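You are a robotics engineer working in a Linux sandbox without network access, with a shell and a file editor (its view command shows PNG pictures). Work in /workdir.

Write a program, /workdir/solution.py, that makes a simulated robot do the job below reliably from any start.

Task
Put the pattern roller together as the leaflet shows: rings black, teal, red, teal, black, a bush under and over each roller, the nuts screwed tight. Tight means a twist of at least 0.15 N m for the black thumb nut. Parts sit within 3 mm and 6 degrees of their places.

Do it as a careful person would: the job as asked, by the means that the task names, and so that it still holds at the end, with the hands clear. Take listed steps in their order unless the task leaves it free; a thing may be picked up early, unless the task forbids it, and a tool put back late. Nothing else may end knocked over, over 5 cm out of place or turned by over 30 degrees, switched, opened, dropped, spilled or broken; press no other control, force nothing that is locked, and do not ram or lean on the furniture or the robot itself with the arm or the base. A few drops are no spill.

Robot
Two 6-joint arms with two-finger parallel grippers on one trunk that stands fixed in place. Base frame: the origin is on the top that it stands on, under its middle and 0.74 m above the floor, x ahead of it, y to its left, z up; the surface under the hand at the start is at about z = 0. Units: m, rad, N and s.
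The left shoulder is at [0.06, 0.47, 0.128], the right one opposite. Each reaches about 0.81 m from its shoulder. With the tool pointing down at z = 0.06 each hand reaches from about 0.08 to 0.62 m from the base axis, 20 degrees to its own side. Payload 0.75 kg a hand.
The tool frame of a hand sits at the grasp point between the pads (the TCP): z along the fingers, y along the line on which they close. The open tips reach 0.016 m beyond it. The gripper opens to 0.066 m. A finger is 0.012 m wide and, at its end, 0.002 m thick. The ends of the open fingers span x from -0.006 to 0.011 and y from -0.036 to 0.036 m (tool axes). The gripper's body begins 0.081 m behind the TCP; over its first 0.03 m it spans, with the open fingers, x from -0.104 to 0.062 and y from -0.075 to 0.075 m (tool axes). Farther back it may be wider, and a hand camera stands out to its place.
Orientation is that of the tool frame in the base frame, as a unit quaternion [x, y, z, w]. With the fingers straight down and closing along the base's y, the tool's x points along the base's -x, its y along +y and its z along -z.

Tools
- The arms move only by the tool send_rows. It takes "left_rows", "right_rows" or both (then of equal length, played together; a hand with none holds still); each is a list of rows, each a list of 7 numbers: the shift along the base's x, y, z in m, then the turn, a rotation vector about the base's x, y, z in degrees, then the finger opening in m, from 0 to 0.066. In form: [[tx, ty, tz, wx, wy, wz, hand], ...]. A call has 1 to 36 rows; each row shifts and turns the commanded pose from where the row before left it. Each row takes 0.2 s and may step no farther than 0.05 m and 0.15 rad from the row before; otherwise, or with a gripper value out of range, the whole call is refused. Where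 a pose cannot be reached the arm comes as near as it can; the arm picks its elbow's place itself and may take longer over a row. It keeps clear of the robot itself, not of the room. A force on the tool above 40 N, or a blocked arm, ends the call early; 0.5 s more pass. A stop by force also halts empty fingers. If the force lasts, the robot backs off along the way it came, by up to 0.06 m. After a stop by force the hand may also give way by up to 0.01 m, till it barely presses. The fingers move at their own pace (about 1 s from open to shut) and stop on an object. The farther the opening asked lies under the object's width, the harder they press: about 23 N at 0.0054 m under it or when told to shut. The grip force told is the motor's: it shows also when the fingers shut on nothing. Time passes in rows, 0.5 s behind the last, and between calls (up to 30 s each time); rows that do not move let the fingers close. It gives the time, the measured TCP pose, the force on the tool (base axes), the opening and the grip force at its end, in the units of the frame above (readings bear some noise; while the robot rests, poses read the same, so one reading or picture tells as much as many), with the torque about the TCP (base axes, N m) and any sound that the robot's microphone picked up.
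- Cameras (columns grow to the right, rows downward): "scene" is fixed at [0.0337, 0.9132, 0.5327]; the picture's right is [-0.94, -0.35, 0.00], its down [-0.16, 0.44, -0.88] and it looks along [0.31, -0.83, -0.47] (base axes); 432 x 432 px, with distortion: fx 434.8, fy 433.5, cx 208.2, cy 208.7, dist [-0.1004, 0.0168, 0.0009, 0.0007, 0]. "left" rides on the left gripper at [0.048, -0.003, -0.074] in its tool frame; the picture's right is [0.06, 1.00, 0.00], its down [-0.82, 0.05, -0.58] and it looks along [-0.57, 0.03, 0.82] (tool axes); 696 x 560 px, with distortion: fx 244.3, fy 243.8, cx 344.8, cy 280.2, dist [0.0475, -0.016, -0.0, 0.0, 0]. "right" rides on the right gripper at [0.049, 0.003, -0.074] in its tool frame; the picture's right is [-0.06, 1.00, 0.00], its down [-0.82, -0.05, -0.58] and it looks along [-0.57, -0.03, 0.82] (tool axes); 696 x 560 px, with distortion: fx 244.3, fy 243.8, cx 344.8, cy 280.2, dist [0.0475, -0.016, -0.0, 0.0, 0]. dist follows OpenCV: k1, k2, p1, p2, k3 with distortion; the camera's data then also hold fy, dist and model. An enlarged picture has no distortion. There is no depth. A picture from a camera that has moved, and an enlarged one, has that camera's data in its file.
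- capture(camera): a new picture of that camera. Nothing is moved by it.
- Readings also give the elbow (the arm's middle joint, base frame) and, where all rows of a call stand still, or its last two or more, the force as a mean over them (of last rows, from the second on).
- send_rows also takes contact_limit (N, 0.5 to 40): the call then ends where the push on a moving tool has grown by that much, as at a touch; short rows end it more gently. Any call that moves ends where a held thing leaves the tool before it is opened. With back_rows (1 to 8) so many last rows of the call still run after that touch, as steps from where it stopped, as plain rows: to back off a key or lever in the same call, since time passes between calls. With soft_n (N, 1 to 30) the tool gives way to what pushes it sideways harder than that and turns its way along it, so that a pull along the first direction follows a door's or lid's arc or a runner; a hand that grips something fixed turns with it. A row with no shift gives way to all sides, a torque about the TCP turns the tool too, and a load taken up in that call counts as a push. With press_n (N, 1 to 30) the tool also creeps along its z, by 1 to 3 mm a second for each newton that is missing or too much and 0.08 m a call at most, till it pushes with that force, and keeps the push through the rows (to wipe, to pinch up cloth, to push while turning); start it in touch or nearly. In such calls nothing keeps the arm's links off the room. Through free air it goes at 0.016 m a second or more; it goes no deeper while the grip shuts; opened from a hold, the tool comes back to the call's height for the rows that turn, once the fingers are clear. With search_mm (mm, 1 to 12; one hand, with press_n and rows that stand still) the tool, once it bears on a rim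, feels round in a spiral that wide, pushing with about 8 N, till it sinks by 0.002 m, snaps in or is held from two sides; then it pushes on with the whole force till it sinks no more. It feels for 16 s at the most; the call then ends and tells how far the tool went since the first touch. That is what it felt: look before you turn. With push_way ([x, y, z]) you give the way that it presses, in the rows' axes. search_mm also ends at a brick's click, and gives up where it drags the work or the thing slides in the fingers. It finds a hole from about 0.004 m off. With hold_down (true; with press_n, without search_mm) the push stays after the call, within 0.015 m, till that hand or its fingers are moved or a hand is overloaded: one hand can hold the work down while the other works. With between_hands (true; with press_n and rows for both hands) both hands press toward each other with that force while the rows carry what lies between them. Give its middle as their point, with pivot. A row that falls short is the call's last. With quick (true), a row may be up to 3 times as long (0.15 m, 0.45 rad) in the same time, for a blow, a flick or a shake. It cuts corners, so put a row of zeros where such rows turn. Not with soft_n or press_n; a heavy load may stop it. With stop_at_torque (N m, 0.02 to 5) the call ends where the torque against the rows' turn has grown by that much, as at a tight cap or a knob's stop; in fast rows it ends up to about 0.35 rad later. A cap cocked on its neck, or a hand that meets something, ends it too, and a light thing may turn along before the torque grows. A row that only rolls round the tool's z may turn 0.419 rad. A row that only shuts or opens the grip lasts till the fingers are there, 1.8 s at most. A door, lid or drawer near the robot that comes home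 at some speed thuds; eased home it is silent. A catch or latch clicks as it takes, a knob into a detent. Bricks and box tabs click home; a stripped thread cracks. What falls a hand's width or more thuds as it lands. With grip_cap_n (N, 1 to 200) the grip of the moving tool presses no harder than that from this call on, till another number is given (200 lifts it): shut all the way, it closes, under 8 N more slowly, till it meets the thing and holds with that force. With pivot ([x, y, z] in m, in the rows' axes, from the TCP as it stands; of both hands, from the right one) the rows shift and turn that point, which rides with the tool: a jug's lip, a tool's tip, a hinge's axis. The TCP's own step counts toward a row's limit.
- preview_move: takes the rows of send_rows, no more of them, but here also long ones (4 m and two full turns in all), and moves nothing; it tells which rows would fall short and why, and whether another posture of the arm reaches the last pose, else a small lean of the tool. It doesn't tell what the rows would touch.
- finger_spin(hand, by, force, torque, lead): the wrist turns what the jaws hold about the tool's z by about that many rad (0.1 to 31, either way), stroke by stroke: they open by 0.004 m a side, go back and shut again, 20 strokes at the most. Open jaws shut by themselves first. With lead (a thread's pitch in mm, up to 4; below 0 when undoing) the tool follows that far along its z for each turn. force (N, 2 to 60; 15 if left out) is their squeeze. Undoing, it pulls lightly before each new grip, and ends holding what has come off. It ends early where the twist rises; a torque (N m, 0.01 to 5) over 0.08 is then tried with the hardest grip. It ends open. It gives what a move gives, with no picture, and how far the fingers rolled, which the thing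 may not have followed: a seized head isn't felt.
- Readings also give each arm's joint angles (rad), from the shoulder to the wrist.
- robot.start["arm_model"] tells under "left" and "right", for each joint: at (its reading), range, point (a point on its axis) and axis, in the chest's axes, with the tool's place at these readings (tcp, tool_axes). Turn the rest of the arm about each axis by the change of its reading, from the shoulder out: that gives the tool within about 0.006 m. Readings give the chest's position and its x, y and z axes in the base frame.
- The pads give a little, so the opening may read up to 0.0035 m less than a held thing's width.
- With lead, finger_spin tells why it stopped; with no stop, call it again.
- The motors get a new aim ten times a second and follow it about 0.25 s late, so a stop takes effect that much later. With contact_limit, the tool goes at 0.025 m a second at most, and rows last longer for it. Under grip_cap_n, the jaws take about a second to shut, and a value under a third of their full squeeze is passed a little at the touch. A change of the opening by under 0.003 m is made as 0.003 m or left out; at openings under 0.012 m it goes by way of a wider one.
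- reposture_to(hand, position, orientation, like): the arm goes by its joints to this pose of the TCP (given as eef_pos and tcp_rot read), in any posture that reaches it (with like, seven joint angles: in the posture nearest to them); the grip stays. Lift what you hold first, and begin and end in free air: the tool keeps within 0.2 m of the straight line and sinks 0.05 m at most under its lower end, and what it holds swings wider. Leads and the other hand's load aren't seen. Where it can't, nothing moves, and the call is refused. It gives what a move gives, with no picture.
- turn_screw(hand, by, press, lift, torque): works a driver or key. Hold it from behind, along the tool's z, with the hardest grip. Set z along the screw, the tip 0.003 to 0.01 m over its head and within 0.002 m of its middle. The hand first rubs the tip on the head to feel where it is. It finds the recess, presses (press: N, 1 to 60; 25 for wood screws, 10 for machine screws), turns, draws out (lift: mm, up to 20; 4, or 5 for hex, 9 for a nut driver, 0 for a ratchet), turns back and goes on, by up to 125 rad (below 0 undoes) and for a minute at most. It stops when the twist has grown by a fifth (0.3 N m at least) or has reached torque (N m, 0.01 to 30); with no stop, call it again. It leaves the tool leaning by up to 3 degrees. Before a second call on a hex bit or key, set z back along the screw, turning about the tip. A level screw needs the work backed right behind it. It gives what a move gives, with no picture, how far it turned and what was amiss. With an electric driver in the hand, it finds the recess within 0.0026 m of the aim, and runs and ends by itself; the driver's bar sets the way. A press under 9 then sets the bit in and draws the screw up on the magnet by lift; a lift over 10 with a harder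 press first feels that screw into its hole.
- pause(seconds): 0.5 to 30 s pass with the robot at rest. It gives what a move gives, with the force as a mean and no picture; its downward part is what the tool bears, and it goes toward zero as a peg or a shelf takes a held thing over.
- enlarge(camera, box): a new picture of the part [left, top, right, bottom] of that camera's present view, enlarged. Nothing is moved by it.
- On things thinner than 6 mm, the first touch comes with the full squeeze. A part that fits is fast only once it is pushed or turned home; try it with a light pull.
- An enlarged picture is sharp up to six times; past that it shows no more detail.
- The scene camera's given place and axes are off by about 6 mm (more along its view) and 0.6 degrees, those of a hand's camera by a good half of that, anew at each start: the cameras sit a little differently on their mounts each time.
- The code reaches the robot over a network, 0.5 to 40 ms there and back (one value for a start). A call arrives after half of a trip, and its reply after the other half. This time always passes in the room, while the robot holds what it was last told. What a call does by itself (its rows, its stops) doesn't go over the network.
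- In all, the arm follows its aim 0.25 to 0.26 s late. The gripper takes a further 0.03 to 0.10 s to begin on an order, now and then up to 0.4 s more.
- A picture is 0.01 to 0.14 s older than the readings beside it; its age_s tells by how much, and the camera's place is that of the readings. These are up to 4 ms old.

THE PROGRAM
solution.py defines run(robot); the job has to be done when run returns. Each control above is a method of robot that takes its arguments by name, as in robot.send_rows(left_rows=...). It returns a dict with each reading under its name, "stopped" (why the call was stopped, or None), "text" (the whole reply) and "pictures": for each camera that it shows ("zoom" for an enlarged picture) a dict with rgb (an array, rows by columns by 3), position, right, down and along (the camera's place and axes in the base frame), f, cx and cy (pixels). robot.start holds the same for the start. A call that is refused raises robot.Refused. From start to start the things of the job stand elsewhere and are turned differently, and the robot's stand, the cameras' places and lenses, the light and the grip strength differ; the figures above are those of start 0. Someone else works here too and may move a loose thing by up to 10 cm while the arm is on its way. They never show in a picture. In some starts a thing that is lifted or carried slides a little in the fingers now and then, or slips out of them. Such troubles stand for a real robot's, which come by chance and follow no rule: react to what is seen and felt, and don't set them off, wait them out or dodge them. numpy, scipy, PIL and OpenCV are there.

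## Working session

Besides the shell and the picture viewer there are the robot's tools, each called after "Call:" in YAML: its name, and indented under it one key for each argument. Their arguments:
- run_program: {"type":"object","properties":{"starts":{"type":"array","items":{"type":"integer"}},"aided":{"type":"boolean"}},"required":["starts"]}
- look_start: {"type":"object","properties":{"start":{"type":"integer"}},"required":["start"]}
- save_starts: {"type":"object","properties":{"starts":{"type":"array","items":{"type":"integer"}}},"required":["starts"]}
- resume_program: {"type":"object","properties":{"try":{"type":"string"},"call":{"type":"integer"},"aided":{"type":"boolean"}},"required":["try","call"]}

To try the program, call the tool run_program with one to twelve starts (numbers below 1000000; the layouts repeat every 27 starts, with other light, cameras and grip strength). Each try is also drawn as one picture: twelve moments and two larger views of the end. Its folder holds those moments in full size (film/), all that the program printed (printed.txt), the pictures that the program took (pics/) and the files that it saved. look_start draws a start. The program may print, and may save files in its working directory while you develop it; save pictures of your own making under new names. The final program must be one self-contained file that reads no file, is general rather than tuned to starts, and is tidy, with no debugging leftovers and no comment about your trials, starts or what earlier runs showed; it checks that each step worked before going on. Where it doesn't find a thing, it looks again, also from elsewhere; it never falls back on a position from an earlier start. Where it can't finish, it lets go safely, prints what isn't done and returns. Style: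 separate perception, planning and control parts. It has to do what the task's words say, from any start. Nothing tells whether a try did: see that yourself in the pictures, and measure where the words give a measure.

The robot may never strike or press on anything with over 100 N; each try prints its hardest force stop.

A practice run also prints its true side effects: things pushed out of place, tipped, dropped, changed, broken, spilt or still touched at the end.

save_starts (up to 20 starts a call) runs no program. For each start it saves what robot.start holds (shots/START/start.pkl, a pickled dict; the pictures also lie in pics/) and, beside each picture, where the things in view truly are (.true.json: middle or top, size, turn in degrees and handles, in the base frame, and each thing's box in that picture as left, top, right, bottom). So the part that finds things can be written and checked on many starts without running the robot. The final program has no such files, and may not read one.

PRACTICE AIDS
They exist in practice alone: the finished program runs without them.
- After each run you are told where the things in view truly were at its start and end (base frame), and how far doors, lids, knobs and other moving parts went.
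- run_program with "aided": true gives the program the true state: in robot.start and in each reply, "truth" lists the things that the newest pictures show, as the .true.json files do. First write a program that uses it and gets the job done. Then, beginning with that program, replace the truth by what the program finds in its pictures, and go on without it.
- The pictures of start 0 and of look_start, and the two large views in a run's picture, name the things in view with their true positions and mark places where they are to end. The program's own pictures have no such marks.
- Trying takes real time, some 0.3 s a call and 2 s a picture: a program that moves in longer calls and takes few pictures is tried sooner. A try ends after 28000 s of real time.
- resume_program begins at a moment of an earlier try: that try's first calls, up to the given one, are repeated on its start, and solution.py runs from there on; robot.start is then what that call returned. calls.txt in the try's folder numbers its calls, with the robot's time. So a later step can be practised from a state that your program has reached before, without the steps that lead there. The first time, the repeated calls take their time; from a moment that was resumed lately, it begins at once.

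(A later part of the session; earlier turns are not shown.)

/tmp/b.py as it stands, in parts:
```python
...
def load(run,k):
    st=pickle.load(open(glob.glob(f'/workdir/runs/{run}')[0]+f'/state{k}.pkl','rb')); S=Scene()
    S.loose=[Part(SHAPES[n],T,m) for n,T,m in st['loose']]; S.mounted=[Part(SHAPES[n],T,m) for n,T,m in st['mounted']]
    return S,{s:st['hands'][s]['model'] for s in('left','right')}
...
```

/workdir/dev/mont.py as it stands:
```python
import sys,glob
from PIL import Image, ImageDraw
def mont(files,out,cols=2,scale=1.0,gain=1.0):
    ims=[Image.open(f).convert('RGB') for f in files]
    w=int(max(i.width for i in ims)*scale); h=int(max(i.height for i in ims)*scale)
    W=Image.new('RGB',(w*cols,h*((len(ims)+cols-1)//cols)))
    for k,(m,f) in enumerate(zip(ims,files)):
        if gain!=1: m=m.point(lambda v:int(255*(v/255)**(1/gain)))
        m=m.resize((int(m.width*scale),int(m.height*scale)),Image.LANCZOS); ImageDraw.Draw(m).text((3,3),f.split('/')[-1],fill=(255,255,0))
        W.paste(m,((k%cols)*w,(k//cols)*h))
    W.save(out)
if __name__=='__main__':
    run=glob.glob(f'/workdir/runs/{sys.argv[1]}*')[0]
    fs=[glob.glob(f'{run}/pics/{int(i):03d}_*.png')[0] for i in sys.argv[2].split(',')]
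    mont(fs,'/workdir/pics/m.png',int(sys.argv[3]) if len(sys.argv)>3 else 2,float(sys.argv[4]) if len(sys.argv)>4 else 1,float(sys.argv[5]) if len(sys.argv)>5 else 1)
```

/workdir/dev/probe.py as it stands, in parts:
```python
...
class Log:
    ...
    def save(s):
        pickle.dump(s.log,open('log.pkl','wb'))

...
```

```bash
cd /workdir; cat src/40_plan.py src/45_grasp.py
```

```text
# ======================================================================================
# Planning: free space and ways through it
# ======================================================================================

WIDE_OPEN = 0.066
DOWN = np.diag([-1.0, 1.0, -1.0])
FAR = 30 * MM


def tool_axes(yaw, pitch=0.0):
    """The tool pointing down, tipped away from its camera by pitch and turned about the vertical by yaw."""
    return about_z(yaw) @ about_y(-pitch) @ DOWN


class Cluster:
    """Small spheres that stand for a piece of the hand or its load, in the tool frame."""

    def __init__(self, centres, radius):
        self.centres, self.radius = np.asarray(centres), radius
        self.hub = (self.centres.min(0) + self.centres.max(0)) / 2
        self.reach = np.linalg.norm(self.centres - self.hub, axis=1).max() + radius


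def block(low, high, radius=9 * MM):
    inner = Box(np.multiply(low, MM) + 0.7 * radius, np.multiply(high, MM) - 0.7 * radius)
    return Cluster(inner.surface(1.9 * radius), radius)


GRIPPER_BODY = [block((-30, -78, -112), (35, -26, -78)), block((-30, -26, -112), (35, 26, -78)),
                block((-30, 26, -112), (35, 78, -78)), block((30, -15, -102), (66, 15, -64)),
                block((-107, -37, -162), (-30, 37, -90)), Cluster([(0, 0, -0.13), (0, 0, -0.165), (0, 0, -0.2)], 0.048)]
# Cross sections of a finger in mm: z, then x from and to, then y beyond the pad from and to.
FINGER_SECTIONS = np.array([(-78, -28, 28, 7, 42), (-55, -28, 28, 7, 36), (-38, -22, 21, 5, 31),
                            (-25, -17, 16.1, 4, 19.7), (16, -2.5, 8.5, 0, 2)])


@functools.lru_cache(maxsize=64)
def finger_clusters(opening):
    clusters = []
    for levels, radius in (((16, 12, 8, 4, 0, -5), 0.0), ((-10, -16, -22, -29, -36), 1 * MM), ((-44, -53, -62, -72), 2 * MM)):
        points = []
        for z in levels:
            x0, x1, y0, y1 = (np.interp(z, FINGER_SECTIONS[:, 0], column) for column in FINGER_SECTIONS.T[1:])
            across, out = np.linspace(x0, x1, 3 + int((x1 - x0) / 12)), np.linspace(y0, y1, 2 + int((y1 - y0) / 9))
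            points += [(x, y, z) for x in across for y in out if x in (x0, x1) or y in (y0, y1)]
        points = np.array(points) * MM + EY * opening / 2
        clusters += [Cluster(points * (1, side, 1), radius) for side in (-1, 1)]
    return clusters


def load_clusters(shape, held):
    return [Cluster(apply(held, solid.surface(7 * MM)), 0.0) for solid in shape.hull]


def clearance(tools, clusters, solids):
    """The least distance between the clusters and the solids at each tool pose, up to FAR."""
    tools = np.asarray(tools).reshape(-1, 4, 4)
    R, p = tools[:, :3, :3].transpose(0, 2, 1), tools[:, None, :3, 3]
    hubs, reaches = np.array([c.hub for c in clusters]) @ R + p, np.array([c.reach for c in clusters])
    room = np.full(len(tools), FAR)
    for solid in solids:
        near = solid.distance(hubs) - reaches < room[:, None]
        for k in np.flatnonzero(near.any(0)):
            at = np.flatnonzero(near[:, k])
            distance = solid.distance(clusters[k].centres @ R[at] + p[at]).min(1) - clusters[k].radius
            room[at] = np.minimum(room[at], distance)
    return room


def trunk_solids(model):
    """The robot's trunk and, last, the foot of this arm."""
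    foot, trunk = apply(model.base, model.chain.shoulder)[:2], model.base[:2, 3]
    return [Cylinder(0.06, 0, 0.06, *trunk), Cylinder(0.04, 0, 1, *trunk), Cylinder(0.075, 0, 0.18, *foot), Cylinder(0.115, 0, 0.02, *foot)]


def arm_solids(model, q):
    shoulder, elbow, wrist, tool = model.links(q)
    return [rod_between(shoulder, elbow, 0.05), rod_between(elbow, wrist, 0.045), *trunk_solids(model)[2:],
            Placed(Box((-0.11, -0.08, -0.22), (0.07, 0.08, -0.06)), tool), Placed(Box((-0.03, -0.075, -0.06), (0.03, 0.075, 0.016)), tool)]


class Space:
    """The room that one arm has among these solids, with its fingers so far open and this load."""

    TRAVEL_ROOM = 16 * MM

    def __init__(self, model, solids, opening, load=()):
        self.model, self.opening = model, opening
        self.solids = [*solids, *SURROUNDINGS, *trunk_solids(model)]
        self.clusters = [*finger_clusters(round(opening, 3)), *GRIPPER_BODY, *load]
        self.barred = Cylinder(0.126, 0, 0.092, *model.chain.shoulder[:2])

    def room(self, postures, floors=True):
        """The clearance of the hand, its load and the forearm in each posture; none where the robot bars it, round its foot."""
        links = [self.model.links(q) for q in postures]
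        room = clearance([link[3] for link in links], self.clusters, self.solids + (FLOORS if floors else []))
        share = np.linspace(0.3, 1, 7)[:, None]
        forearms = np.array([elbow + share * (wrist - elbow) for _, elbow, wrist, _ in links])
        if forearms[..., 2].min() < 0.25 or forearms[..., 0].max() > 0.2:
            for solid in self.solids[:-2]:
                room = np.minimum(room, solid.distance(forearms).min(1) - 0.04)
        for k, (q, link) in enumerate(zip(postures, links)):
            if norm(link[3][:3, 3] - link[0]) < 0.3 and clearance(self.model.chain.forward(q), self.clusters, [self.barred])[0] < 0:
                room[k] = min(room[k], 0.0)
        return room

    def headroom(self, postures):
        """How far the fingertips stay above the board and the table; the rest of the hand has to stay 5 mm higher."""
        tools = [self.model.tool(q) for q in postures]
        return np.minimum(clearance(tools, self.clusters[:2], FLOORS), clearance(tools, self.clusters[2:], FLOORS) - 5 * MM)

    def is_clear(self, stops, end_room):
        """Whether a way keeps its distance; near its ends it needs little more room than they have."""
        for step in (0.05, 0.009):
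            postures = way_through(stops, step)
            need = np.full(len(postures), self.TRAVEL_ROOM)
            for end, room in zip((stops[0], stops[-1]), end_room):
                need = np.minimum(need, [room - 1.5 * MM + 0.12 * stride(q, end) for q in postures])
            if (self.room(postures) < need).any():
                return False
        return True

    def route(self, start, goal):
        """Postures to stop by on a clear way from start to goal."""
        end_room = self.room([start, goal])
        if self.is_clear([start, goal], end_room):
            return [goal]
        chance, trials = np.random.default_rng(0), []
        for lift in itertools.product((0, 0.04, 0.08, 0.14, 0.22), repeat=2):
            trials.append([self.raised(q, height) for q, height in zip((start, goal), lift) if height])
            middle = (start + goal) / 2
            trials.append([self.raised(q, height) for q, height in zip((start, middle, goal), (lift[0], max(lift) + 0.06, lift[1])) if height])
        trials.sort(key=lambda vias: sum(map(stride, [start, *vias], [*vias, goal])))
        for _ in range(120):
            trials.append([self.raised(start + (goal - start) * share + chance.normal(size=6) * (0.1, 0.1, 0.15, 0.1, 0.2, 0.3),
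                                       chance.uniform(0.03, 0.25)) for share in chance.uniform((0, 0.6), (0.4, 1))])
        for vias in trials:
            if vias and all(self.model.ease(q) > 0 for q in vias) and self.is_clear([start, *vias, goal], end_room):
                return [*vias, goal]
        raise Trouble("there is no clear way")

    def raised(self, q, height):
        """A posture with the hand higher up; where the arm is too short for that, it swings up."""
        T = self.model.tool(q)
        for share in (1, 0.6, 0.3):
            lifted = self.model.solve(shifted(T, share * height * EZ))
            if lifted is not None and np.abs(lifted - q).max() < 1.5:
                q, height = lifted, (1 - share) * height
                break
        radius = max(norm((T[:3, 3] - self.model.links(q)[0])[:2]), 0.25)
        return q - np.array([0, height / radius, 0, 0, 0, 0])


def stride(a, b):
    """Roughly how far the hand's outermost parts move between two postures."""
    return norm((a - b) * (0.55, 0.5, 0.42, 0.22, 0.24, 0.13))


def way_through(stops, step):
    """Postures along straight lines in joint space, about this far apart at the hand."""
    postures = []
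    for a, b in zip(stops, stops[1:]):
        count = 1 + int(stride(a, b) / step)
        postures += [a + (b - a) * (i + 1) / count for i in range(count)]
    return postures


def viewpoint(space, now, points, screens, distance, earlier=(), pitches=(-25, 0, 25)):
    """A posture near the present one from which the camera sees these points, from a direction unlike the earlier."""
    target, options = points.mean(0), []
    for yaw, pitch, back in itertools.product(range(-180, 180, 20), pitches, (0, 0.04, 0.09, 0.15)):
        R = tool_axes(yaw * DEG, pitch * DEG)
        T = pose(target - R @ (0.15 * back, 0, distance + back), R)
        q = space.model.solve(T)
        if q is not None:
            eye = apply(T, space.model.mount[:3, 3])
            likeness = sum(max(0.0, 0.75 - angle(eye - target, other - target)) for other in earlier)
            cost = 0.5 * stride(q, now) + 4 * back + 1.5 * likeness + 0.4 * max(0.0, 0.2 - space.model.ease(q))
            options.append((cost + 0.3 * max(0.0, angle(eye - target, EZ) - 0.6), q, eye))
    options.sort(key=lambda option: option[0])
    best = (math.inf, None)
    for first in range(0, len(options), 16):
        batch = options[first:first + 16]
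        for (cost, q, eye), room in zip(batch, space.room([option[1] for option in batch])):
            if room > 18 * MM and cost < best[0]:
                best = min(best, (cost + 2 * hidden(eye, points, screens).mean(), q), key=lambda option: option[0])
    if best[1] is None:
        raise Trouble("there is nowhere to look from")
    return best[1]


def well_seen(view, spots):
    sight = spots - view.eye
    steep = np.linalg.norm(sight[:, :2], axis=1) < -0.85 * sight[:, 2]
    return view.shows(view.project(spots), 30) & (sight @ view.T[:3, 2] > 0.15) & steep


def survey_posture(space, now, spots, wanted, screens, lens):
    """The posture from which the camera sees most of the wanted spots well, and which spots those are."""
    options = []
    for x, y, z, yaw, pitch in itertools.product((-0.15, -0.05, 0.06), np.arange(-0.42, 0.43, 0.12), (0.2, 0.25),
                                                 range(-180, 180, 45), (-20, 0)):
        T = pose((x, y, z), tool_axes(yaw * DEG, pitch * DEG))
        q = space.model.solve(T)
        if q is not None:
            lens.T = T @ space.model.mount
            seen = well_seen(lens, spots)
            options.append(((wanted * seen).sum() / (1 + 0.5 * stride(q, now)), q, lens.eye, seen))
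    options.sort(key=lambda option: -option[0])
    best = (0, None, None)
    for gain, q, eye, seen in options:
        if gain <= best[0]:
            break
        if space.room([q])[0] > 25 * MM:
            clear = seen & ~hidden(eye, spots, screens)
            best = max(best, (gain * (wanted * clear).sum() / (wanted * seen).sum(), q, clear), key=lambda option: option[0])
    return best[1:]


# ======================================================================================
# Planning: how to hold a part, take it and put it down
# ======================================================================================

# held: the part's pose in the tool frame; width: between the pads
Hold = namedtuple("Hold", "held width cost")
# poses: the part's equivalent poses there, each with a cost; the rest are heights above them:
# hover to begin from, and entered, the highest at which it may be let go
Seat = namedtuple("Seat", "poses hover entered stud screwed")
# back: how far off the hand begins its approach
Pick = namedtuple("Pick", "cost hold symmetry opening back")
# pose: the part's pose at the seat; release: how far above that it is let go
Put = namedtuple("Put", "cost pose release")

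BEARINGS = [about_z(k * 15 * DEG) for k in range(24)]
UPSIDE_DOWN = about_y(math.pi)
LET_GO = 9 * MM
# Tilts in degrees at which a part may be put on the board, each with a cost
UPRIGHT, LYING = [(0, 0.0), (20, 0.7), (-20, 0.7)], [(90, 0.0), (-90, 0.0)]


def symmetries(shape):
    """The turns that leave a part as it is."""
    turns = [np.eye(3)] if shape is HANDLE else BEARINGS[::12] if shape is PLATE else BEARINGS
    return turns + [UPSIDE_DOWN @ R for R in turns if shape.reversible]


def hold_at(anchor, R, width, cost, pad=PAD):
    """The hold with the pads' middle at a point of the part, and the tool's axes R in the part's frame."""
    return Hold(inverse(pose(anchor - R @ pad, R)), width, cost)


def holds(shape):
    if shape is HANDLE:
        return [hold_at(0.043 * EZ, tool_axes(yaw, pitch * DEG), 23.3 * MM, abs(pitch - 15) / 100 + 0.4 * (pitch > 45))
                for yaw, pitch in itertools.product((0, math.pi), range(-100, 101, 10))]
    if shape is PLATE:
        return [hold_at(along * EY, tool_axes(math.pi / 2, pitch * DEG), shape.width, abs(pitch - 15) / 100 + 20 * abs(along))
                for along, pitch in itertools.product((0, -0.012, 0.012), range(-45, 51, 5))]
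    found = []
    for pitch in np.arange(-150, 151, 10) * DEG if shape is NUT else np.arange(-60, 71, 10) * DEG:
        lowest = (5 * math.cos(pitch) + 5.5 * abs(math.sin(pitch)) + 1.5) * MM - shape.height / 2
        level = max(lowest, shape.height / 2 - 10 * MM - 0.1 * shape.height)
        if shape is NUT:
            level = lowest if abs(pitch) < 1 else -5 * MM
        found.append(hold_at(level * EZ, tool_axes(0, pitch), shape.width, 0.5 * abs(pitch - 5 * DEG)))
    return found


SPINNING_HOLD = hold_at(-3 * MM * EZ, DOWN, NUT.width, 0.0, PAD * (0, 1, 1))


def stud_seat(shape, stud, bottom):
    """The seat of a part whose underside ends at this level round a stud; the side plate's is round the middle one."""
    place = (0, stud, bottom + shape.height / 2)
    turns = [R for R in symmetries(shape) if R[2, 2] > 0 or shape is HANDLE]
    return Seat([(pose(place, R), 0.0) for R in turns], TIP + 6 * MM - bottom, max(2.5 * MM, SHOULDER - 14 * MM - bottom), stud, shape is NUT)


def board_seat(shape, spot, tilts):
    poses = [(resting(shape, spot, R @ about_y(tilt * DEG)), cost) for tilt, cost in tilts for R in BEARINGS]
    return Seat(poses, 25 * MM, 2.5 * MM, None, False)


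def strain(model, postures):
    return 3 * max(0.0, 0.22 - min(map(model.ease, postures)))


def plan_put(model, solids, hold, seat, now=None, slack=-0.04):
    """The best way to bring a part so held to its seat, or None."""
    space, to_tool, options = Space(model, solids, min(WIDE_OPEN, hold.width + LET_GO)), inverse(hold.held), []
    rises = np.r_[seat.hover + 8 * MM, seat.hover, np.linspace(seat.entered, 0, 1 + math.ceil(seat.entered / 0.015))]
    for P, cost in seat.poses:
        T, postures = P @ to_tool, []
        for rise in rises if T[2, 2] < 0.2 else ():
            q = model.solve(shifted(T, rise * EZ), slack)
            if q is None or (postures and np.abs(q - postures[-1]).max() > 0.8):
                break
            postures.append(q)
        if len(postures) > 2:
            cost += strain(model, postures[:3]) + (0 if now is None else 0.2 * stride(now, postures[0]))
            options.append((cost + (0.4 * abs(postures[0][5] + 2.6) if seat.screwed and now is not None else 0), P, postures))
    best = None
    for cost, P, postures in sorted(options, key=lambda option: option[0]):
        if best and cost >= best.cost:
            break
        room = space.room(postures, floors=False)
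        needed = np.where(rises[:len(room)] > seat.entered, 6 * MM, np.where(rises[:len(room)] < seat.entered, 5 * MM, 0.5 * MM))
        needed[-1] = 0.5 * MM if len(room) == len(rises) and room[-2] > 3.2 * MM else needed[-1]
        clear = int(np.cumprod((room > needed) & (space.headroom(postures) > 0.5 * MM)).sum())
        if clear > 2:
            put = Put(cost + 8 * rises[clear - 1] + 40 * max(0.0, 12 * MM - room[:2].min()), P, rises[clear - 1])
            best = put if best is None or put.cost < best.cost else best
    return best


def lift_of(part):
    """How far a part has to be lifted straight up."""
    return 55 * MM if part.shape is HANDLE and tilt_of(HANDLE, part.T) < 8 * DEG else 18 * MM


def plan_pick(model, solids, part, hold, now, least_room=1.5 * MM):
    """The best way to take a part with this hold, or None. The solids include the part."""
    to_tool, options = inverse(hold.held), []
    for S in symmetries(part.shape):
        T = part.T @ pose(R=S) @ to_tool
        postures = [model.solve(shifted(T, way), -0.02) for way in (0, lift_of(part) * EZ, -0.04 * T[:3, 2])] if T[2, 2] < -0.3 else [None]
        if all(q is not None and np.abs(q - postures[0]).max() < 0.8 for q in postures):
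            repeat = sum(max(0.0, 0.5 - 0.7 * norm(gap(T, tried)[3:])) for tried in part.tried)
            options.append((strain(model, postures) + 0.1 * stride(now, postures[0]) + 0.3 * abs(T[2, 1]) + repeat, S, T, postures[0]))
    best = None
    for play in (13 * MM, 8 * MM) if options else ():
        space = Space(model, solids, min(WIDE_OPEN, hold.width + play))
        grasps = [option[3] for option in options]
        rooms, headrooms = space.room(grasps, floors=False), space.headroom(grasps)
        for (cost, S, T, _), room, headroom in sorted(zip(options, rooms, headrooms), key=lambda row: row[0][0] - 150 * min(row[1], 6 * MM)):
            cost += 150 * (6 * MM - min(room, 6 * MM))
            if room < least_room or headroom < 0.5 * MM or (best and cost >= best.cost):
                continue
            backs = np.arange(1, 11) * 7.5 * MM
            way = list(itertools.takewhile(lambda q: q is not None, (model.solve(shifted(T, -back * T[:3, 2])) for back in backs)))
            along = space.room(way, floors=False)
            free = np.flatnonzero((along > 10 * MM) & (backs[:len(way)] > 20 * MM))
            if len(free) and along[:free[0] + 1].min() > least_room:
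                cost += 150 * max(0.0, min(room, 6 * MM) - along[:free[0] + 1].min())
                pick = Pick(cost, hold, pose(R=S), space.opening, backs[free[0]])
                best = pick if best is None or pick.cost < best.cost else best
    return best


def plan_transfer(model, scene, others, part, seat, now, choice=None):
    """The best pick after which this arm can bring the part to its seat, with the cost of both; or None."""
    with_part, without = scene.solids() + others, scene.solids(part) + others
    best = None
    for hold in sorted(choice or holds(part.shape), key=lambda hold: hold.cost):
        if best and hold.cost >= best.cost:
            break
        pick = plan_pick(model, with_part, part, hold, now)
        put = plan_put(model, without, hold, seat) if pick and not (best and pick.cost + hold.cost >= best.cost) else None
        if put and (best is None or pick.cost + hold.cost + put.cost < best.cost):
            best = pick._replace(cost=pick.cost + hold.cost + put.cost)
    return best


def free_spots(scene, part, models):
    """Places on the board with room for a part and the fingers, those first that all these arms reach with ease."""
    spots = np.array([(x, y, 0.03) for x in np.arange(-0.12, 0.16, 0.02) for y in np.arange(-0.4, 0.37, 0.02)])
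    room = np.min([solid.distance(spots) for solid in scene.solids(part)], axis=0) - part.shape.width / 2
    tall = np.min([solid.distance(spots + 0.1 * EZ) for solid in scene.solids(part)], axis=0)
    stretch = np.max([np.linalg.norm((spots - apply(model.base, model.chain.shoulder))[:, :2], axis=1) for model in models], axis=0)
    cost = 10 * np.abs(stretch - 0.45) + 20 * np.maximum(0, 0.05 - room) + 15 * np.maximum(0, 0.11 - tall)
    found = []
    for k in np.argsort(cost):
        if room[k] > 22 * MM and len(found) < 8 and all(norm(spots[k] - spot) > 0.035 for spot in found):
            found.append(spots[k])
    return found


def inspection_posture(space, T, stud, load, lens):
    """A posture near the tool pose T from which the camera sees a stud beside the held part."""
    tip = np.array([(0, stud, z) for z in (SHOULDER + 4 * MM, TIP)])
    camera_side = unit((T[:3, :3] @ space.model.mount[:3, 3]) * (1, 1, 0))
    options = []
    for back, aside, up in itertools.product((-0.12, -0.08, -0.04, *np.arange(-0.01, 0.07, 0.01)), (0, 0.02, -0.02, 0.035, -0.035),
                                             (-0.07, -0.035, 0.006, 0.018, 0.03, 0.045)):
        there = shifted(T, up * EZ - back * camera_side + aside * cross(EZ, camera_side))
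        lens.T = there @ space.model.mount
        covered = max(Placed(solid, there).blocks(lens.eye, tip, 5 * MM).mean() for solid in load)
        options.append((math.hypot(back, 1.2 * aside, up) + 0.3 * max(covered, 1 - lens.shows(lens.project(tip), 50).mean()), there))
    for _, there in sorted(options, key=lambda option: option[0]):
        q = space.model.solve(there, 0.02)
        if q is not None and space.room([q])[0] > 8 * MM:
            return q
    raise Trouble("there is no room to look at the stud")
```

```bash
cd /workdir; cat dev/held.py | head -40; cat dev/probe.py; python - <<'E'
import json,glob
f=glob.glob('shots/0/pics/*left*.true.json') or glob.glob('shots/*/pics/*.true.json')
d=json.load(open(f[0])); print(type(d)); print(json.dumps(d)[:900])
E
cat dev/mv.py
```

```text
"held.py RUN : refits the first look at each held part"
import sys; sys.path.insert(0,'/workdir/dev')
from mv import *
import collections; R=collections.defaultdict(list)
for run in sorted(d for r in sys.argv[1:] for d in glob.glob(f'/workdir/runs/{r}*')):
    V,F=pickle.load(open(run+'/views.pkl','rb')); prev=None
    for l in open(run+'/out.txt'):
        w=l.split()
        if len(w)<4: continue
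        if w[2]=='held' and prev=='grip':
            n=int(w[1][1:]); v=getview(run,n,V); d=V[n]; sh=SHAPES[d['load'][0]]
            class H: pass
            v.hand=H(); v.hand.model=H(); v.hand.model.mount=d['mount']; f=fit_held(v,sh,d['load'][1]); g=gap(d['load'][1],f.T)
            R[sh.name].append(np.r_[g[:3]*1e3,g[3:]/DEG,f.score*100,float(w[3])*100])
            if norm(g[:3])>2.4e-3 or f.score<.55: print(run[-3:],n,sh.name,' '.join(w[3:]),'> %.2f'%f.score,g[:3]*1e3,g[3:]/DEG)
        prev=w[2]
for k,A in R.items(): A=np.array(A); print(k,len(A),A.mean(0),A.std(0))
import time, pickle, numpy as np
from scipy.spatial.transform import Rotation as Rot
np.set_printoptions(precision=4, suppress=True, linewidth=170)
class Log:
    def __init__(s, robot):
        s.r=robot; s.log=[]; s.start=robot.start; s.last=robot.start; s.Refused=robot.Refused
        s.log.append(('start',{},{k:v for k,v in robot.start.items() if k!='pictures'},{c:{k:v for k,v in p.items() if k!='rgb'} for c,p in robot.start.get('pictures',{}).items()},0))
    def __getattr__(s,name):
        def f(**kw):
            t=time.time()
            r=getattr(s.r,name)(**kw)
            s.log.append((name,kw,{k:v for k,v in r.items() if k!='pictures'},{c:{k:v for k,v in p.items() if k!='rgb'} for c,p in r.get('pictures',{}).items()},time.time()-t))
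            if 'left_eef_pos' in r or 'right_eef_pos' in r: s.last={**s.last,**r}
            return r
        return f
    def save(s):
        pickle.dump(s.log,open('log.pkl','wb'))

DOWN=np.array([[-1.,0,0],[0,1,0],[0,0,-1]])
def Rz(d): return Rot.from_euler('z',d,degrees=True).as_matrix()
def Ry(d): return Rot.from_euler('y',d,degrees=True).as_matrix()
def Rx(d): return Rot.from_euler('x',d,degrees=True).as_matrix()
def tool(yaw=0,pitch=0,roll=0):
    "pitch>0: fingers point forward (away from camera side)"
    return Rz(yaw)@Ry(-pitch)@Rx(roll)@DOWN
class Arm:
    def __init__(s,L,side):
        s.L=L; s.side=side; s.p,s.R=s.read(); s.w=L.last[side+'_width']; s.w=min(s.w,0.066)
    def read(s):
        r=s.L.last
        return np.array(r[s.side+'_eef_pos']),Rot.from_quat(r[s.side+'_tcp_rot']).as_matrix()
    def rows(s,p,R,w=None,step=0.04,astep=0.14,n=None):
        p=np.array(p,float); w=s.w if w is None else w
        dv=Rot.from_matrix(R@s.R.T).as_rotvec(); dp=p-s.p
        n=n or int(max(1,np.ceil(np.linalg.norm(dp)/step),np.ceil(np.linalg.norm(dv)/astep)))
        s.p,s.R,s.w=p,R,w
        return [[*map(float,dp/n),*map(float,np.degrees(dv/n)),float(w)]]*n
    def send(s,rows,**kw):
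        while rows:
            r=s.L.send_rows(**{s.side+'_rows':rows[:36]},**kw); rows=rows[36:]
            if r['stopped']: print('STOPPED',s.side,r['stopped']); break
        return r
    def go(s,p,R=None,w=None,step=0.04,n=None,**kw):
        r=s.send(s.rows(p,s.R if R is None else R,w,step,n=n),**kw)
        pp,RR=s.read()
        print(s.side,'t',r['time_s'],'cmd',s.p,'err mm',(pp-s.p)*1000,'deg',np.degrees(Rot.from_matrix(RR@s.R.T).as_rotvec()).round(2),'F',r[s.side+'_wrist_force'],'w',r[s.side+'_width'])
        return r
    def cam(s):
        P=s.L.start['pictures'][s.side]; r=s.L.start
        p0=np.array(r[s.side+'_eef_pos']);R0=Rot.from_quat(r[s.side+'_tcp_rot']).as_matrix()
        p,R=s.read()
        C=np.c_[P['right'],P['down'],P['along']]
        return p+R@R0.T@(P['position']-p0),R@R0.T@C,P
    def zoom(s,X,z):
        c,C,P=s.cam(); v=C.T@(np.array(X)-c); x=v[:2]/v[2]; r2=x@x
        x=x*(1+P['dist'][0]*r2+P['dist'][1]*r2*r2); u=P['f']*x+[P['cx'],P['cy']]
        hw,hh=348/z,280/z
        u=np.clip(u,[hw,hh],[696-hw,560-hh])
        return s.L.enlarge(camera=s.side,box=[int(u[0]-hw),int(u[1]-hh),int(u[0]+hw),int(u[1]+hh)])
    def shot(s): return s.L.capture(camera=s.side)
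<class 'dict'>
{"time_s": 0.0, "things": [{"name": "white bush", "centre": [0.393, -0.004, 0.019], "size": [0.022, 0.022, 0.009], "yaw": 148.0, "tilt": 0, "foot_top_z": [0.014, 0.023], "box": [193, 196, 212, 213]}, {"name": "white bush", "centre": [0.355, 0.406, 0.019], "size": [0.022, 0.022, 0.009], "yaw": -112.0, "tilt": 0, "foot_top_z": [0.014, 0.023], "box": [464, 188, 482, 205]}, {"name": "white bush", "centre": [0.501, 0.457, 0.005], "size": [0.022, 0.022, 0.009], "yaw": -108.0, "tilt": 180, "foot_top_z": [0.0, 0.009]}, {"name": "white bush", "centre": [0.42, 0.379, 0.019], "size": [0.022, 0.022, 0.009], "yaw": 115.0, "tilt": 0, "foot_top_z": [0.014, 0.023], "box": [435, 226, 449, 240]}, {"name": "foam feed roller", "centre": [0.414, -0.148, 0.062], "size": [0.048, 0.048, 0.096], "yaw": -103.0, "tilt": 0, "foot_top_z": [0.014, 0.11], "box": [26, 194, 128, 259]}, {"name": "black stripe ring", "cen
"mv.py RUN idx,idx cols scale gain : montage of the program's pictures with the best fits drawn"
import sys; sys.path.insert(0,'/workdir/dev')
from lab import *
from mont import mont
def loadpic(path):
    P=json.load(open(path[:-4]+'.json')); P['rgb']=np.array(Image.open(path).convert('RGB')); return P
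def files_of(run): return [f for f in sorted(glob.glob(run+'/pics/*.png'),key=lambda f:int(os.path.basename(f).split('_')[0])) if not os.path.basename(f).startswith('000_')]
def getview(run,n,V):
    v=View(loadpic(files_of(run)[-len(V):][n-1])); d=V[n]; v.T=d['T']; v.q=d['q']; v.opening=d['opening']; Fingers(v.opening).mask(v,v.T@inverse(d['mount'])); v.info=d; return v
if __name__=='__main__':
    run=sorted(glob.glob(f'/workdir/runs/{sys.argv[1]}*'))[0]; V,F=pickle.load(open(run+'/views.pkl','rb')); fs=[]; os.makedirs('/tmp/o',exist_ok=True)
    for n in map(int,sys.argv[2].split(',')):
        v=getview(run,abs(n),V); img=(255*(v.rgb/255)**.7).astype(np.uint8)
        for key,(sc,c,T,T0) in F.get(n,{}).items():
            img=draw(v,SHAPES[key[0]],v.T@T,img); u=np.clip(v.project(apply(v.T@T,[0,0,0])),20,(640,540)).astype(int); cv2.putText(img,'%s %.2f'%(key[0][:3],sc),tuple(map(int,u)),0,.55,(0,255,255),2)
        fs.append(f'/tmp/o/p{n}.png'); Image.fromarray(img).save(fs[-1])
    mont(fs,'/workdir/pics/m.png',int(sys.argv[3]) if len(sys.argv)>3 else 3,float(sys.argv[4]) if len(sys.argv)>4 else .7,float(sys.argv[5]) if len(sys.argv)>5 else 1)
```

```bash
cd /workdir; cat src/20_fit.py; sed -n 60,155p src/10_arm.py
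```

```text
# ======================================================================================
# Perception: fitting a shape's edges to a picture
# ======================================================================================

# A cue weighs the log colours so that the sum is higher inside an edge than outside it.
ANY = (0, 0, 0)
LIGHT, DARK = (0.3, 0.4, 0.3), (-0.3, -0.4, -0.3)
BLUE, TEAL, RED, YELLOW, WHITE = (-1, 0, 1), (-1, 1, 0), (1, -1, 0), (0.7, 0.7, -1.4), (-0.2, 0, 1.2)
NEARLY_BURNT, BURNT = np.log([240, 262])


def edge_rows(X, along, outward, cue):
    """Edge samples as rows of point, direction, way out of the shape, and cue."""
    n = len(X)
    return np.hstack([X] + [np.broadcast_to(np.asarray(v, float), (n, 3)) for v in (along, outward, cue)])


def line(a, b, outward, cue, step):
    a, b = np.asarray(a, float), np.asarray(b, float)
    n = max(2, int(norm(b - a) / step))
    return edge_rows(a + np.outer((np.arange(n) + 0.5) / n, b - a), unit(b - a), outward, cue)


def arc(centre, radius, cue, step, start=0.0, sweep=2 * math.pi):
    n = max(int(2.5 * sweep), int(radius * sweep / step), 1)
    a = start + (np.arange(n) + 0.5) / n * sweep
    out = np.c_[np.cos(a), np.sin(a), 0 * a]
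    return edge_rows(centre + radius * out, np.c_[-out[:, 1], out[:, 0], 0 * a], out, cue)


def facing(eye, x, y, radius):
    """Bearing of the eye from an upright cylinder, and half the angle of wall that it sees."""
    d = math.hypot(eye[0] - x, eye[1] - y)
    return math.atan2(eye[1] - y, eye[0] - x), math.acos(min(1.0, radius / max(d, 1e-9)))


def limbs(eye, radius, z0, z1, cue, step, x=0.0, y=0.0):
    """The two outlines of an upright cylinder's wall."""
    bearing, half = facing(eye, x, y, radius)
    rows = [np.zeros((0, 12))]
    for side in (-1, 1) if half > 0.05 else ():
        out = np.array([math.cos(bearing + side * half), math.sin(bearing + side * half), 0])
        foot = np.array([x, y, 0]) + radius * out
        rows.append(line(foot + z0 * EZ, foot + z1 * EZ, out, cue, step))
    return np.vstack(rows)


def box_edges(eye, box, cue, step, crease=ANY):
    """The outline of a box, and the creases between the faces that the eye sees."""
    rows = [np.zeros((0, 12))]
    for i in range(3):
        j, k = (i + 1) % 3, (i + 2) % 3
        for sj, sk in itertools.product((-1, 1), repeat=2):
            seen = [s * (eye[m] - box.centre[m]) > box.half[m] for m, s in ((j, sj), (k, sk))]
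            if not any(seen) or (all(seen) and crease is None):
                continue
            out = np.zeros(3)
            out[[j, k]] = sj, sk
            middle, reach = box.centre + out * box.half, np.eye(3)[i] * box.half
            rows.append(line(middle - reach, middle + reach, out, crease if all(seen) else cue, step))
    return np.vstack(rows)


def revolved(profile, count=36):
    """Points on the circles (radius, z) of a body of revolution."""
    a = np.linspace(0, 2 * math.pi, count, endpoint=False)
    return np.vstack([np.c_[radius * np.cos(a), radius * np.sin(a), z + 0 * a] for radius, z in profile])


def silhouette(eye, points, cue, step):
    """The outline of the convex hull of points."""
    seen = (points - eye) @ swing(EZ, points.mean(0) - eye)
    flat = seen[:, :2] / np.maximum(seen[:, 2:], 1e-3) * seen[:, 2].mean()
    order = cv2.convexHull(np.float32(flat / MM), returnPoints=False)[:, 0]
    order = np.r_[order, order[0]]
    length = np.r_[0, np.cumsum(np.linalg.norm(np.diff(flat[order], axis=0), axis=1))]
    at = np.linspace(0, length[-1], max(16, int(length[-1] / step)), endpoint=False)
    X = np.stack([np.interp(at, length, column) for column in points[order].T], 1)
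    along = unit(np.roll(X, -1, 0) - np.roll(X, 1, 0))
    outward = unit(np.cross(along, X - eye))
    return edge_rows(X, along, outward * np.sign(((X - X.mean(0)) * outward).sum(1, keepdims=True)), cue)


def outside(rows, outline):
    """The edge samples that show outside a silhouette."""
    return rows[(rows[:, :3] @ outline[:, 6:9].T - (outline[:, :3] * outline[:, 6:9]).sum(1)).max(1) > 0]


def square(half, z, cue, step):
    corners = [(half * x, half * y, z) for x, y in ((-1, -1), (1, -1), (1, 1), (-1, 1))]
    return np.vstack([line(corners[i - 1], corners[i], out, cue, step) for i, out in enumerate((-EX, -EY, EX, EY))])


def stadium(half_length, radius, z, cue, step):
    """Outline of a plate with round ends that lies along y."""
    rows = [line((s * radius, -half_length, z), (s * radius, half_length, z), s * EX, cue, step) for s in (-1, 1)]
    rows += [arc(np.array([0, s * half_length, z]), radius, cue, step, (1 - s) * math.pi / 2, math.pi) for s in (-1, 1)]
    return np.vstack(rows)


def in_the_way(eye, points, solids):
    """The solids that may stand between the eye and these points."""
    if not len(solids) or not len(points):
        return []
    middle = points.mean(0)
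    ray, hubs = middle - eye, np.array([solid.centre for solid in solids]) - eye
    along = np.clip(hubs @ ray / (ray @ ray), 0, 1)
    apart = np.linalg.norm(hubs - along[:, None] * ray, axis=1) - np.linalg.norm(points - middle, axis=1).max()
    return [solid for solid, distance in zip(solids, apart) if distance < solid.reach + 3 * MM]


def hidden(eye, points, solids):
    """Which of these points the solids hide from the eye."""
    found = np.zeros(len(points), bool)
    for solid in in_the_way(eye, points, solids):
        found |= solid.blocks(eye, points, 2 * MM)
    return found


class View:
    """A picture with its lens and its camera's pose (x right, y down, z ahead)."""

    def __init__(self, picture, T=None):
        self.rgb = np.ascontiguousarray(picture["rgb"][..., :3])
        self.focal = np.array([picture["f"], picture.get("fy", picture["f"])], float)
        self.middle = np.array([picture["cx"], picture["cy"]], float)
        self.bend = np.array(picture.get("dist", (0, 0))[:2], float)
        self.size = np.array(self.rgb.shape[1::-1])
        axes = np.c_[picture["right"], picture["down"], picture["along"]]
        self.told = pose(picture["position"], Rotation.from_matrix(axes).as_matrix())
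        self.T = self.told if T is None else T
        self.log = np.log(cv2.GaussianBlur(self.rgb.astype(np.float32), (0, 0), 0.8) + 14)
        self.free, self.screens, self.trust_cues = np.ones(self.rgb.shape[:2], np.uint8), [], True

    @property
    def eye(self):
        return self.T[:3, 3]

    def project(self, X):
        v = (X - self.eye) @ self.T[:3, :3]
        x = v[..., :2] / np.maximum(v[..., 2:], 1e-4)
        r2 = np.minimum((x * x).sum(-1, keepdims=True), 4.0)
        return x * (1 + self.bend[0] * r2 + self.bend[1] * r2 * r2) * self.focal + self.middle

    def ray(self, uv):
        x = bent = (np.asarray(uv, float) - self.middle) / self.focal
        for _ in range(5):
            r2 = (x * x).sum(-1, keepdims=True)
            x = bent / (1 + self.bend[0] * r2 + self.bend[1] * r2 * r2)
        return unit(np.concatenate([x, np.ones_like(x[..., :1])], -1)) @ self.T[:3, :3].T

    def on_level(self, uv, z):
        d = self.ray(uv)
        return self.eye + d * (z - self.eye[2]) / np.minimum(d[..., 2:], -1e-3)

    def pixel_size(self, X):
        return max(float((X - self.eye) @ self.T[:3, 2]), 0.02) / self.focal[0]

    def shows(self, uv, margin=3):
        """Which pixels lie in the picture and aren't covered by the hand."""
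        inside = ((uv >= margin) & (uv < self.size - margin)).all(-1)
        at = np.clip(uv, 0, self.size - 1).astype(int)
        return inside & (self.free[at[..., 1], at[..., 0]] > 0)

    def sample(self, uv):
        uv = uv.astype(np.float32)
        return cv2.remap(self.log, uv[..., 0], uv[..., 1], cv2.INTER_LINEAR, borderMode=cv2.BORDER_REPLICATE)


class Sighting:
    """A shape's visible edge samples in one view, each with the likeliest picture edges near it."""

    def __init__(self, view, shape, T, reach, screens):
        eye = apply(inverse(T), view.eye)
        rows = shape.edges(eye, shape.spacing * view.pixel_size(T[:3, 3]))
        X = apply(T, rows[:, :3])
        uv = view.project(X)
        keep = view.shows(uv)
        rows, X, uv = rows[keep], X[keep], uv[keep]
        keep = np.ones(len(X), bool)
        for solid in shape.solids:
            keep &= ~solid.blocks(eye, rows[:, :3], -0.25 * MM)
        short = X + unit(view.eye - X) * 3 * MM
        for solid in in_the_way(view.eye, X, screens):
            keep &= ~solid.blocks(view.eye, short, 0.7 * MM)
        rows, X, uv = rows[keep], X[keep], uv[keep]
        along = unit(view.project(X + 1e-4 * rows[:, 3:6] @ T[:3, :3].T) - uv)
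        normal = np.c_[along[:, 1], -along[:, 0]]
        outward = view.project(X + 1e-4 * rows[:, 6:9] @ T[:3, :3].T) - uv
        normal *= np.where((normal * outward).sum(1) < 0, -1, 1)[:, None]
        self.view, self.points, self.uv, self.normal = view, rows[:, :3], uv, normal
        if len(X):
            self.offset, self.strength = self.search(along, rows[:, 9:] * view.trust_cues, reach, shape.contrast)
            either_side = view.sample(uv[:, None] + np.array([[-2], [2]]) * normal[:, None])
            self.washed_out = shape.pale & (either_side.min((1, 2)) > NEARLY_BURNT)

    def search(self, along, cue, reach, contrast):
        steps = np.arange(-reach - 2, reach + 3.0)
        track = self.uv[:, None] + steps[:, None] * self.normal[:, None]
        colour = sum(self.view.sample(track + t * along[:, None]) for t in (-1.5, 0, 1.5)) / 3
        drop = colour[:, :-2] - colour[:, 2:]
        slope = np.where(cue.any(1)[:, None], np.einsum("nmc,nc->nm", drop, cue), 0.6 * np.linalg.norm(drop, axis=2))
        before, at, after = slope[:, :-2], slope[:, 1:-1], slope[:, 2:]
        peak = (at >= before) & (at > after) & (at > 0.25 * contrast) & self.view.shows(track[:, 2:-2], 1)
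        strength = np.where(peak, at * at / (at * at + contrast * contrast), 0)
        strength *= np.sqrt(np.maximum(at, 0) / np.maximum(np.where(peak, at, 0).max(1, keepdims=True), 1e-6)).clip(0, 1)
        offset = steps[2:-2] + 0.5 * (before - after) / np.minimum(before - 2 * at + after, -1e-6)
        best = np.argsort(-strength * (1 - 0.3 * (steps[2:-2] / reach) ** 2), axis=1)[:, :3]
        return np.take_along_axis(np.where(peak, offset, 0), best, 1), np.take_along_axis(strength, best, 1)

    def match(self, T, tolerance):
        """How far each sample is from its picture edge with the shape at T, and the weight of that."""
        moved = ((self.view.project(apply(T, self.points)) - self.uv) * self.normal).sum(1)
        miss = self.offset - moved[:, None]
        weight = self.strength / (1 + (miss / tolerance) ** 2) ** 2
        best = weight.argmax(1)[:, None]
        return np.take_along_axis(miss, best, 1)[:, 0], np.take_along_axis(weight, best, 1)[:, 0]

    def slopes(self, T, pivot):
        X = apply(T, self.points)
        uv = self.view.project(X)
        by_shift = np.stack([((self.view.project(X + 1e-5 * e) - uv) * self.normal).sum(1) for e in np.eye(3)], 1) * 1e5
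        return np.hstack([by_shift, np.cross(X - pivot, by_shift)])


# score: mean support of the visible edge samples; weakest: that on the worst side; information: about the pivot, without the prior
Fit = namedtuple("Fit", "T score weakest count information")
COMPASS = revolved([(1, 0)], 8)[:, :2]


def fit_shape(views, shape, T, prior, reaches, screens=(), expected=None, pivot=None):
    """Refines a shape's pose, searching for its edges ever closer (reaches, in pixels)."""
    expected = T if expected is None else expected
    anchor = np.zeros(3) if pivot is None else apply(inverse(expected), pivot)
    information, sightings = np.zeros((6, 6)), []
    for reach in reaches:
        sightings = [s for s in (Sighting(v, shape, T, int(reach), screens) for v in views) if len(s.points)]
        if sum(len(s.points) for s in sightings) < 8:
            return Fit(T, 0.0, 0.0, 0, np.zeros((6, 6)))
        slopes = np.vstack([s.slopes(T, apply(T, anchor)) for s in sightings])
        for tolerance in np.maximum(reach * np.array([0.8, 0.55, 0.4, 0.3]), 1.0):
            miss, weight = np.hstack([s.match(T, tolerance) for s in sightings])
            weighted = slopes.T * weight / tolerance ** 2
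            information = weighted @ slopes
            pull = np.r_[apply(expected, anchor) - apply(T, anchor), gap(T, expected)[3:]]
            T = nudged(T, np.linalg.solve(information + prior, weighted @ miss + prior @ pull), apply(T, anchor))
    support, weakest, count = 0.0, 0.0, 0
    for sighting in sightings:
        weight = sighting.match(T, 2.0)[1]
        telling = (weight > 0.5) | ~sighting.washed_out
        weight, sides = weight[telling], np.maximum(sighting.normal[telling] @ COMPASS.T, 0) ** 3
        weakest += len(weight) * ((weight @ sides + 0.2) / (sides.sum(0) + 1)).min()
        support, count = support + float(weight.sum()), count + len(weight)
    return Fit(T, support / max(count, 1), weakest / max(count, 1), count, information)
        W = (about_z(waist) @ about_y(fore)).T @ T[:3, :3]
        q = np.array([waist, upper - self.lean, fore - upper + self.lean, math.atan2(W[1, 2], W[0, 2]),
                      math.acos(max(-1.0, min(1.0, W[2, 2]))), math.atan2(W[2, 1], -W[2, 0])])
        return q if near is None else near + wrap(q - near)

    def margin(self, q):
        """How far the joints are from their nearest end."""
        return float(min((q - self.limits[:, 0]).min(), (self.limits[:, 1] - q).min()))

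    def axes(self, q):
        """A point on each joint's axis, and the axes."""
        elbow, wrist, T = self.links(q)
        base = about_z(q[0])
        fore = base @ about_y(q[1] + q[2])
        points = np.array([self.shoulder, self.shoulder, elbow, wrist, wrist, wrist])
        return points, np.array([EZ, base[:, 1], base[:, 1], fore[:, 2], fore @ about_z(q[3])[:, 1], T[:3, 2]])


class Kinematics:
    """Where the tool truly is for given joint readings. It learns from measured camera poses."""

    DOUBT = np.r_[0.01, 0.03, 0.04, 0.05, 0.05, 0.09, 30 * MM, 30 * MM, 6 * MM, 0.012, 0.012, 0.1,
                  [1.5 * MM] * 3, [0.007] * 3]
    UNMODELLED = np.linalg.inv(spread(0.9 * MM, 0.003))
    LEAST_BEND, LEAST_PITCH, LEAST_MARGIN = 0.16, 0.3, 0.04

    def __init__(self, chain, mount):
        self.chain, self.mount = chain, mount
        self.restart(pose())

    def restart(self, stand):
        """Forgets what was learnt. stand is the robot's base in the world."""
        self.stand, self.samples = stand, []
        self.covariance = np.diag(self.DOUBT ** 2)
        self.set_errors(np.zeros(18))

    def set_errors(self, errors):
        self.errors, self.offset = errors, errors[:6]
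        self.base = nudged(self.stand, errors[6:12], apply(self.stand, self.chain.shoulder))
        self.tip = nudged(pose(), errors[12:])
        self.from_base, self.from_tip = inverse(self.base), inverse(self.tip)

    def tool(self, q):
        return self.base @ self.chain.forward(q + self.offset) @ self.tip

    def camera(self, q):
        return self.tool(q) @ self.mount

    def links(self, q):
        """The shoulder, the elbow, the wrist and the tool's pose."""
        elbow, wrist, T = self.chain.links(q + self.offset)
        return (*apply(self.base, [self.chain.shoulder, elbow, wrist]), self.base @ T @ self.tip)

    def solve(self, T, slack=0.0):
        """Joint readings that put the tool at T; None where the arm can't work there."""
        q = self.chain.solve(self.from_base @ T @ self.from_tip)
        if q is None:
            return None
        q = wrap(q - self.offset)
        return q if self.ease(q) > -slack else None

    def ease(self, q):
        """How far a posture is from the joints' ends, a stretched elbow and a straight wrist."""
        bend = q[2] + min(self.offset[2], 0) - self.chain.lean
        return min(self.chain.margin(q) - self.LEAST_MARGIN, bend - self.LEAST_BEND, q[4] - self.LEAST_PITCH)

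    def slopes(self, q):
        """How the camera's pose changes with each error."""
        points, axes = self.chain.axes(q + self.offset)
        points, axes, T = apply(self.base, points), axes @ self.base[:3, :3].T, self.tool(q)
        eye, R = apply(T, self.mount[:3, 3]), T[:3, :3]
        J = np.zeros((6, 18))
        J[:3, :6], J[3:, :6] = np.cross(axes, eye - points).T, axes.T
        J[:, 6:12] = np.eye(6)
        J[:3, 9:12] = -skew(eye - points[0])
        J[:3, 12:15], J[:3, 15:], J[3:, 15:] = R, -skew(eye - T[:3, 3]) @ R, R
        return J

    def doubt(self, q):
        """Covariance of the camera's pose."""
        J = self.slopes(q)
        return J @ self.covariance @ J.T + self.UNMODELLED

    def learn(self, q, camera, information):
        weight = np.linalg.inv(np.linalg.inv(information + spread(0.05, 0.3)) + self.UNMODELLED)
        self.samples.append((q, camera, weight))
        for _ in range(3 if len(self.samples) < 8 else 1):
            H = np.diag(self.DOUBT ** -2.0)
            pull = -H @ self.errors
            for at, seen, W in self.samples:
                J, miss = self.slopes(at), gap(self.camera(at), seen)
                if len(self.samples) > 5:
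                    W = W / (1 + miss @ W @ miss / 25)
                H, pull = H + J.T @ W @ J, pull + J.T @ W @ miss
            self.covariance = np.linalg.inv(H)
            self.set_errors(self.errors + self.covariance @ pull)
```

```bash
cd /workdir; python dev/mv.py 031_start140 149,151 2 1.0; cp pics/m.png pics/m1.png; python dev/mv.py 031_start152 147,149 2 1.0; python - <<'E'
from PIL import Image
a,b=Image.open('/workdir/pics/m1.png'),Image.open('/workdir/pics/m.png')
c=Image.new('RGB',(a.width,a.height+b.height)); c.paste(a,(0,0)); c.paste(b,(0,a.height)); c.save('/workdir/pics/m2.png')
E
```

```text
(no output)
```

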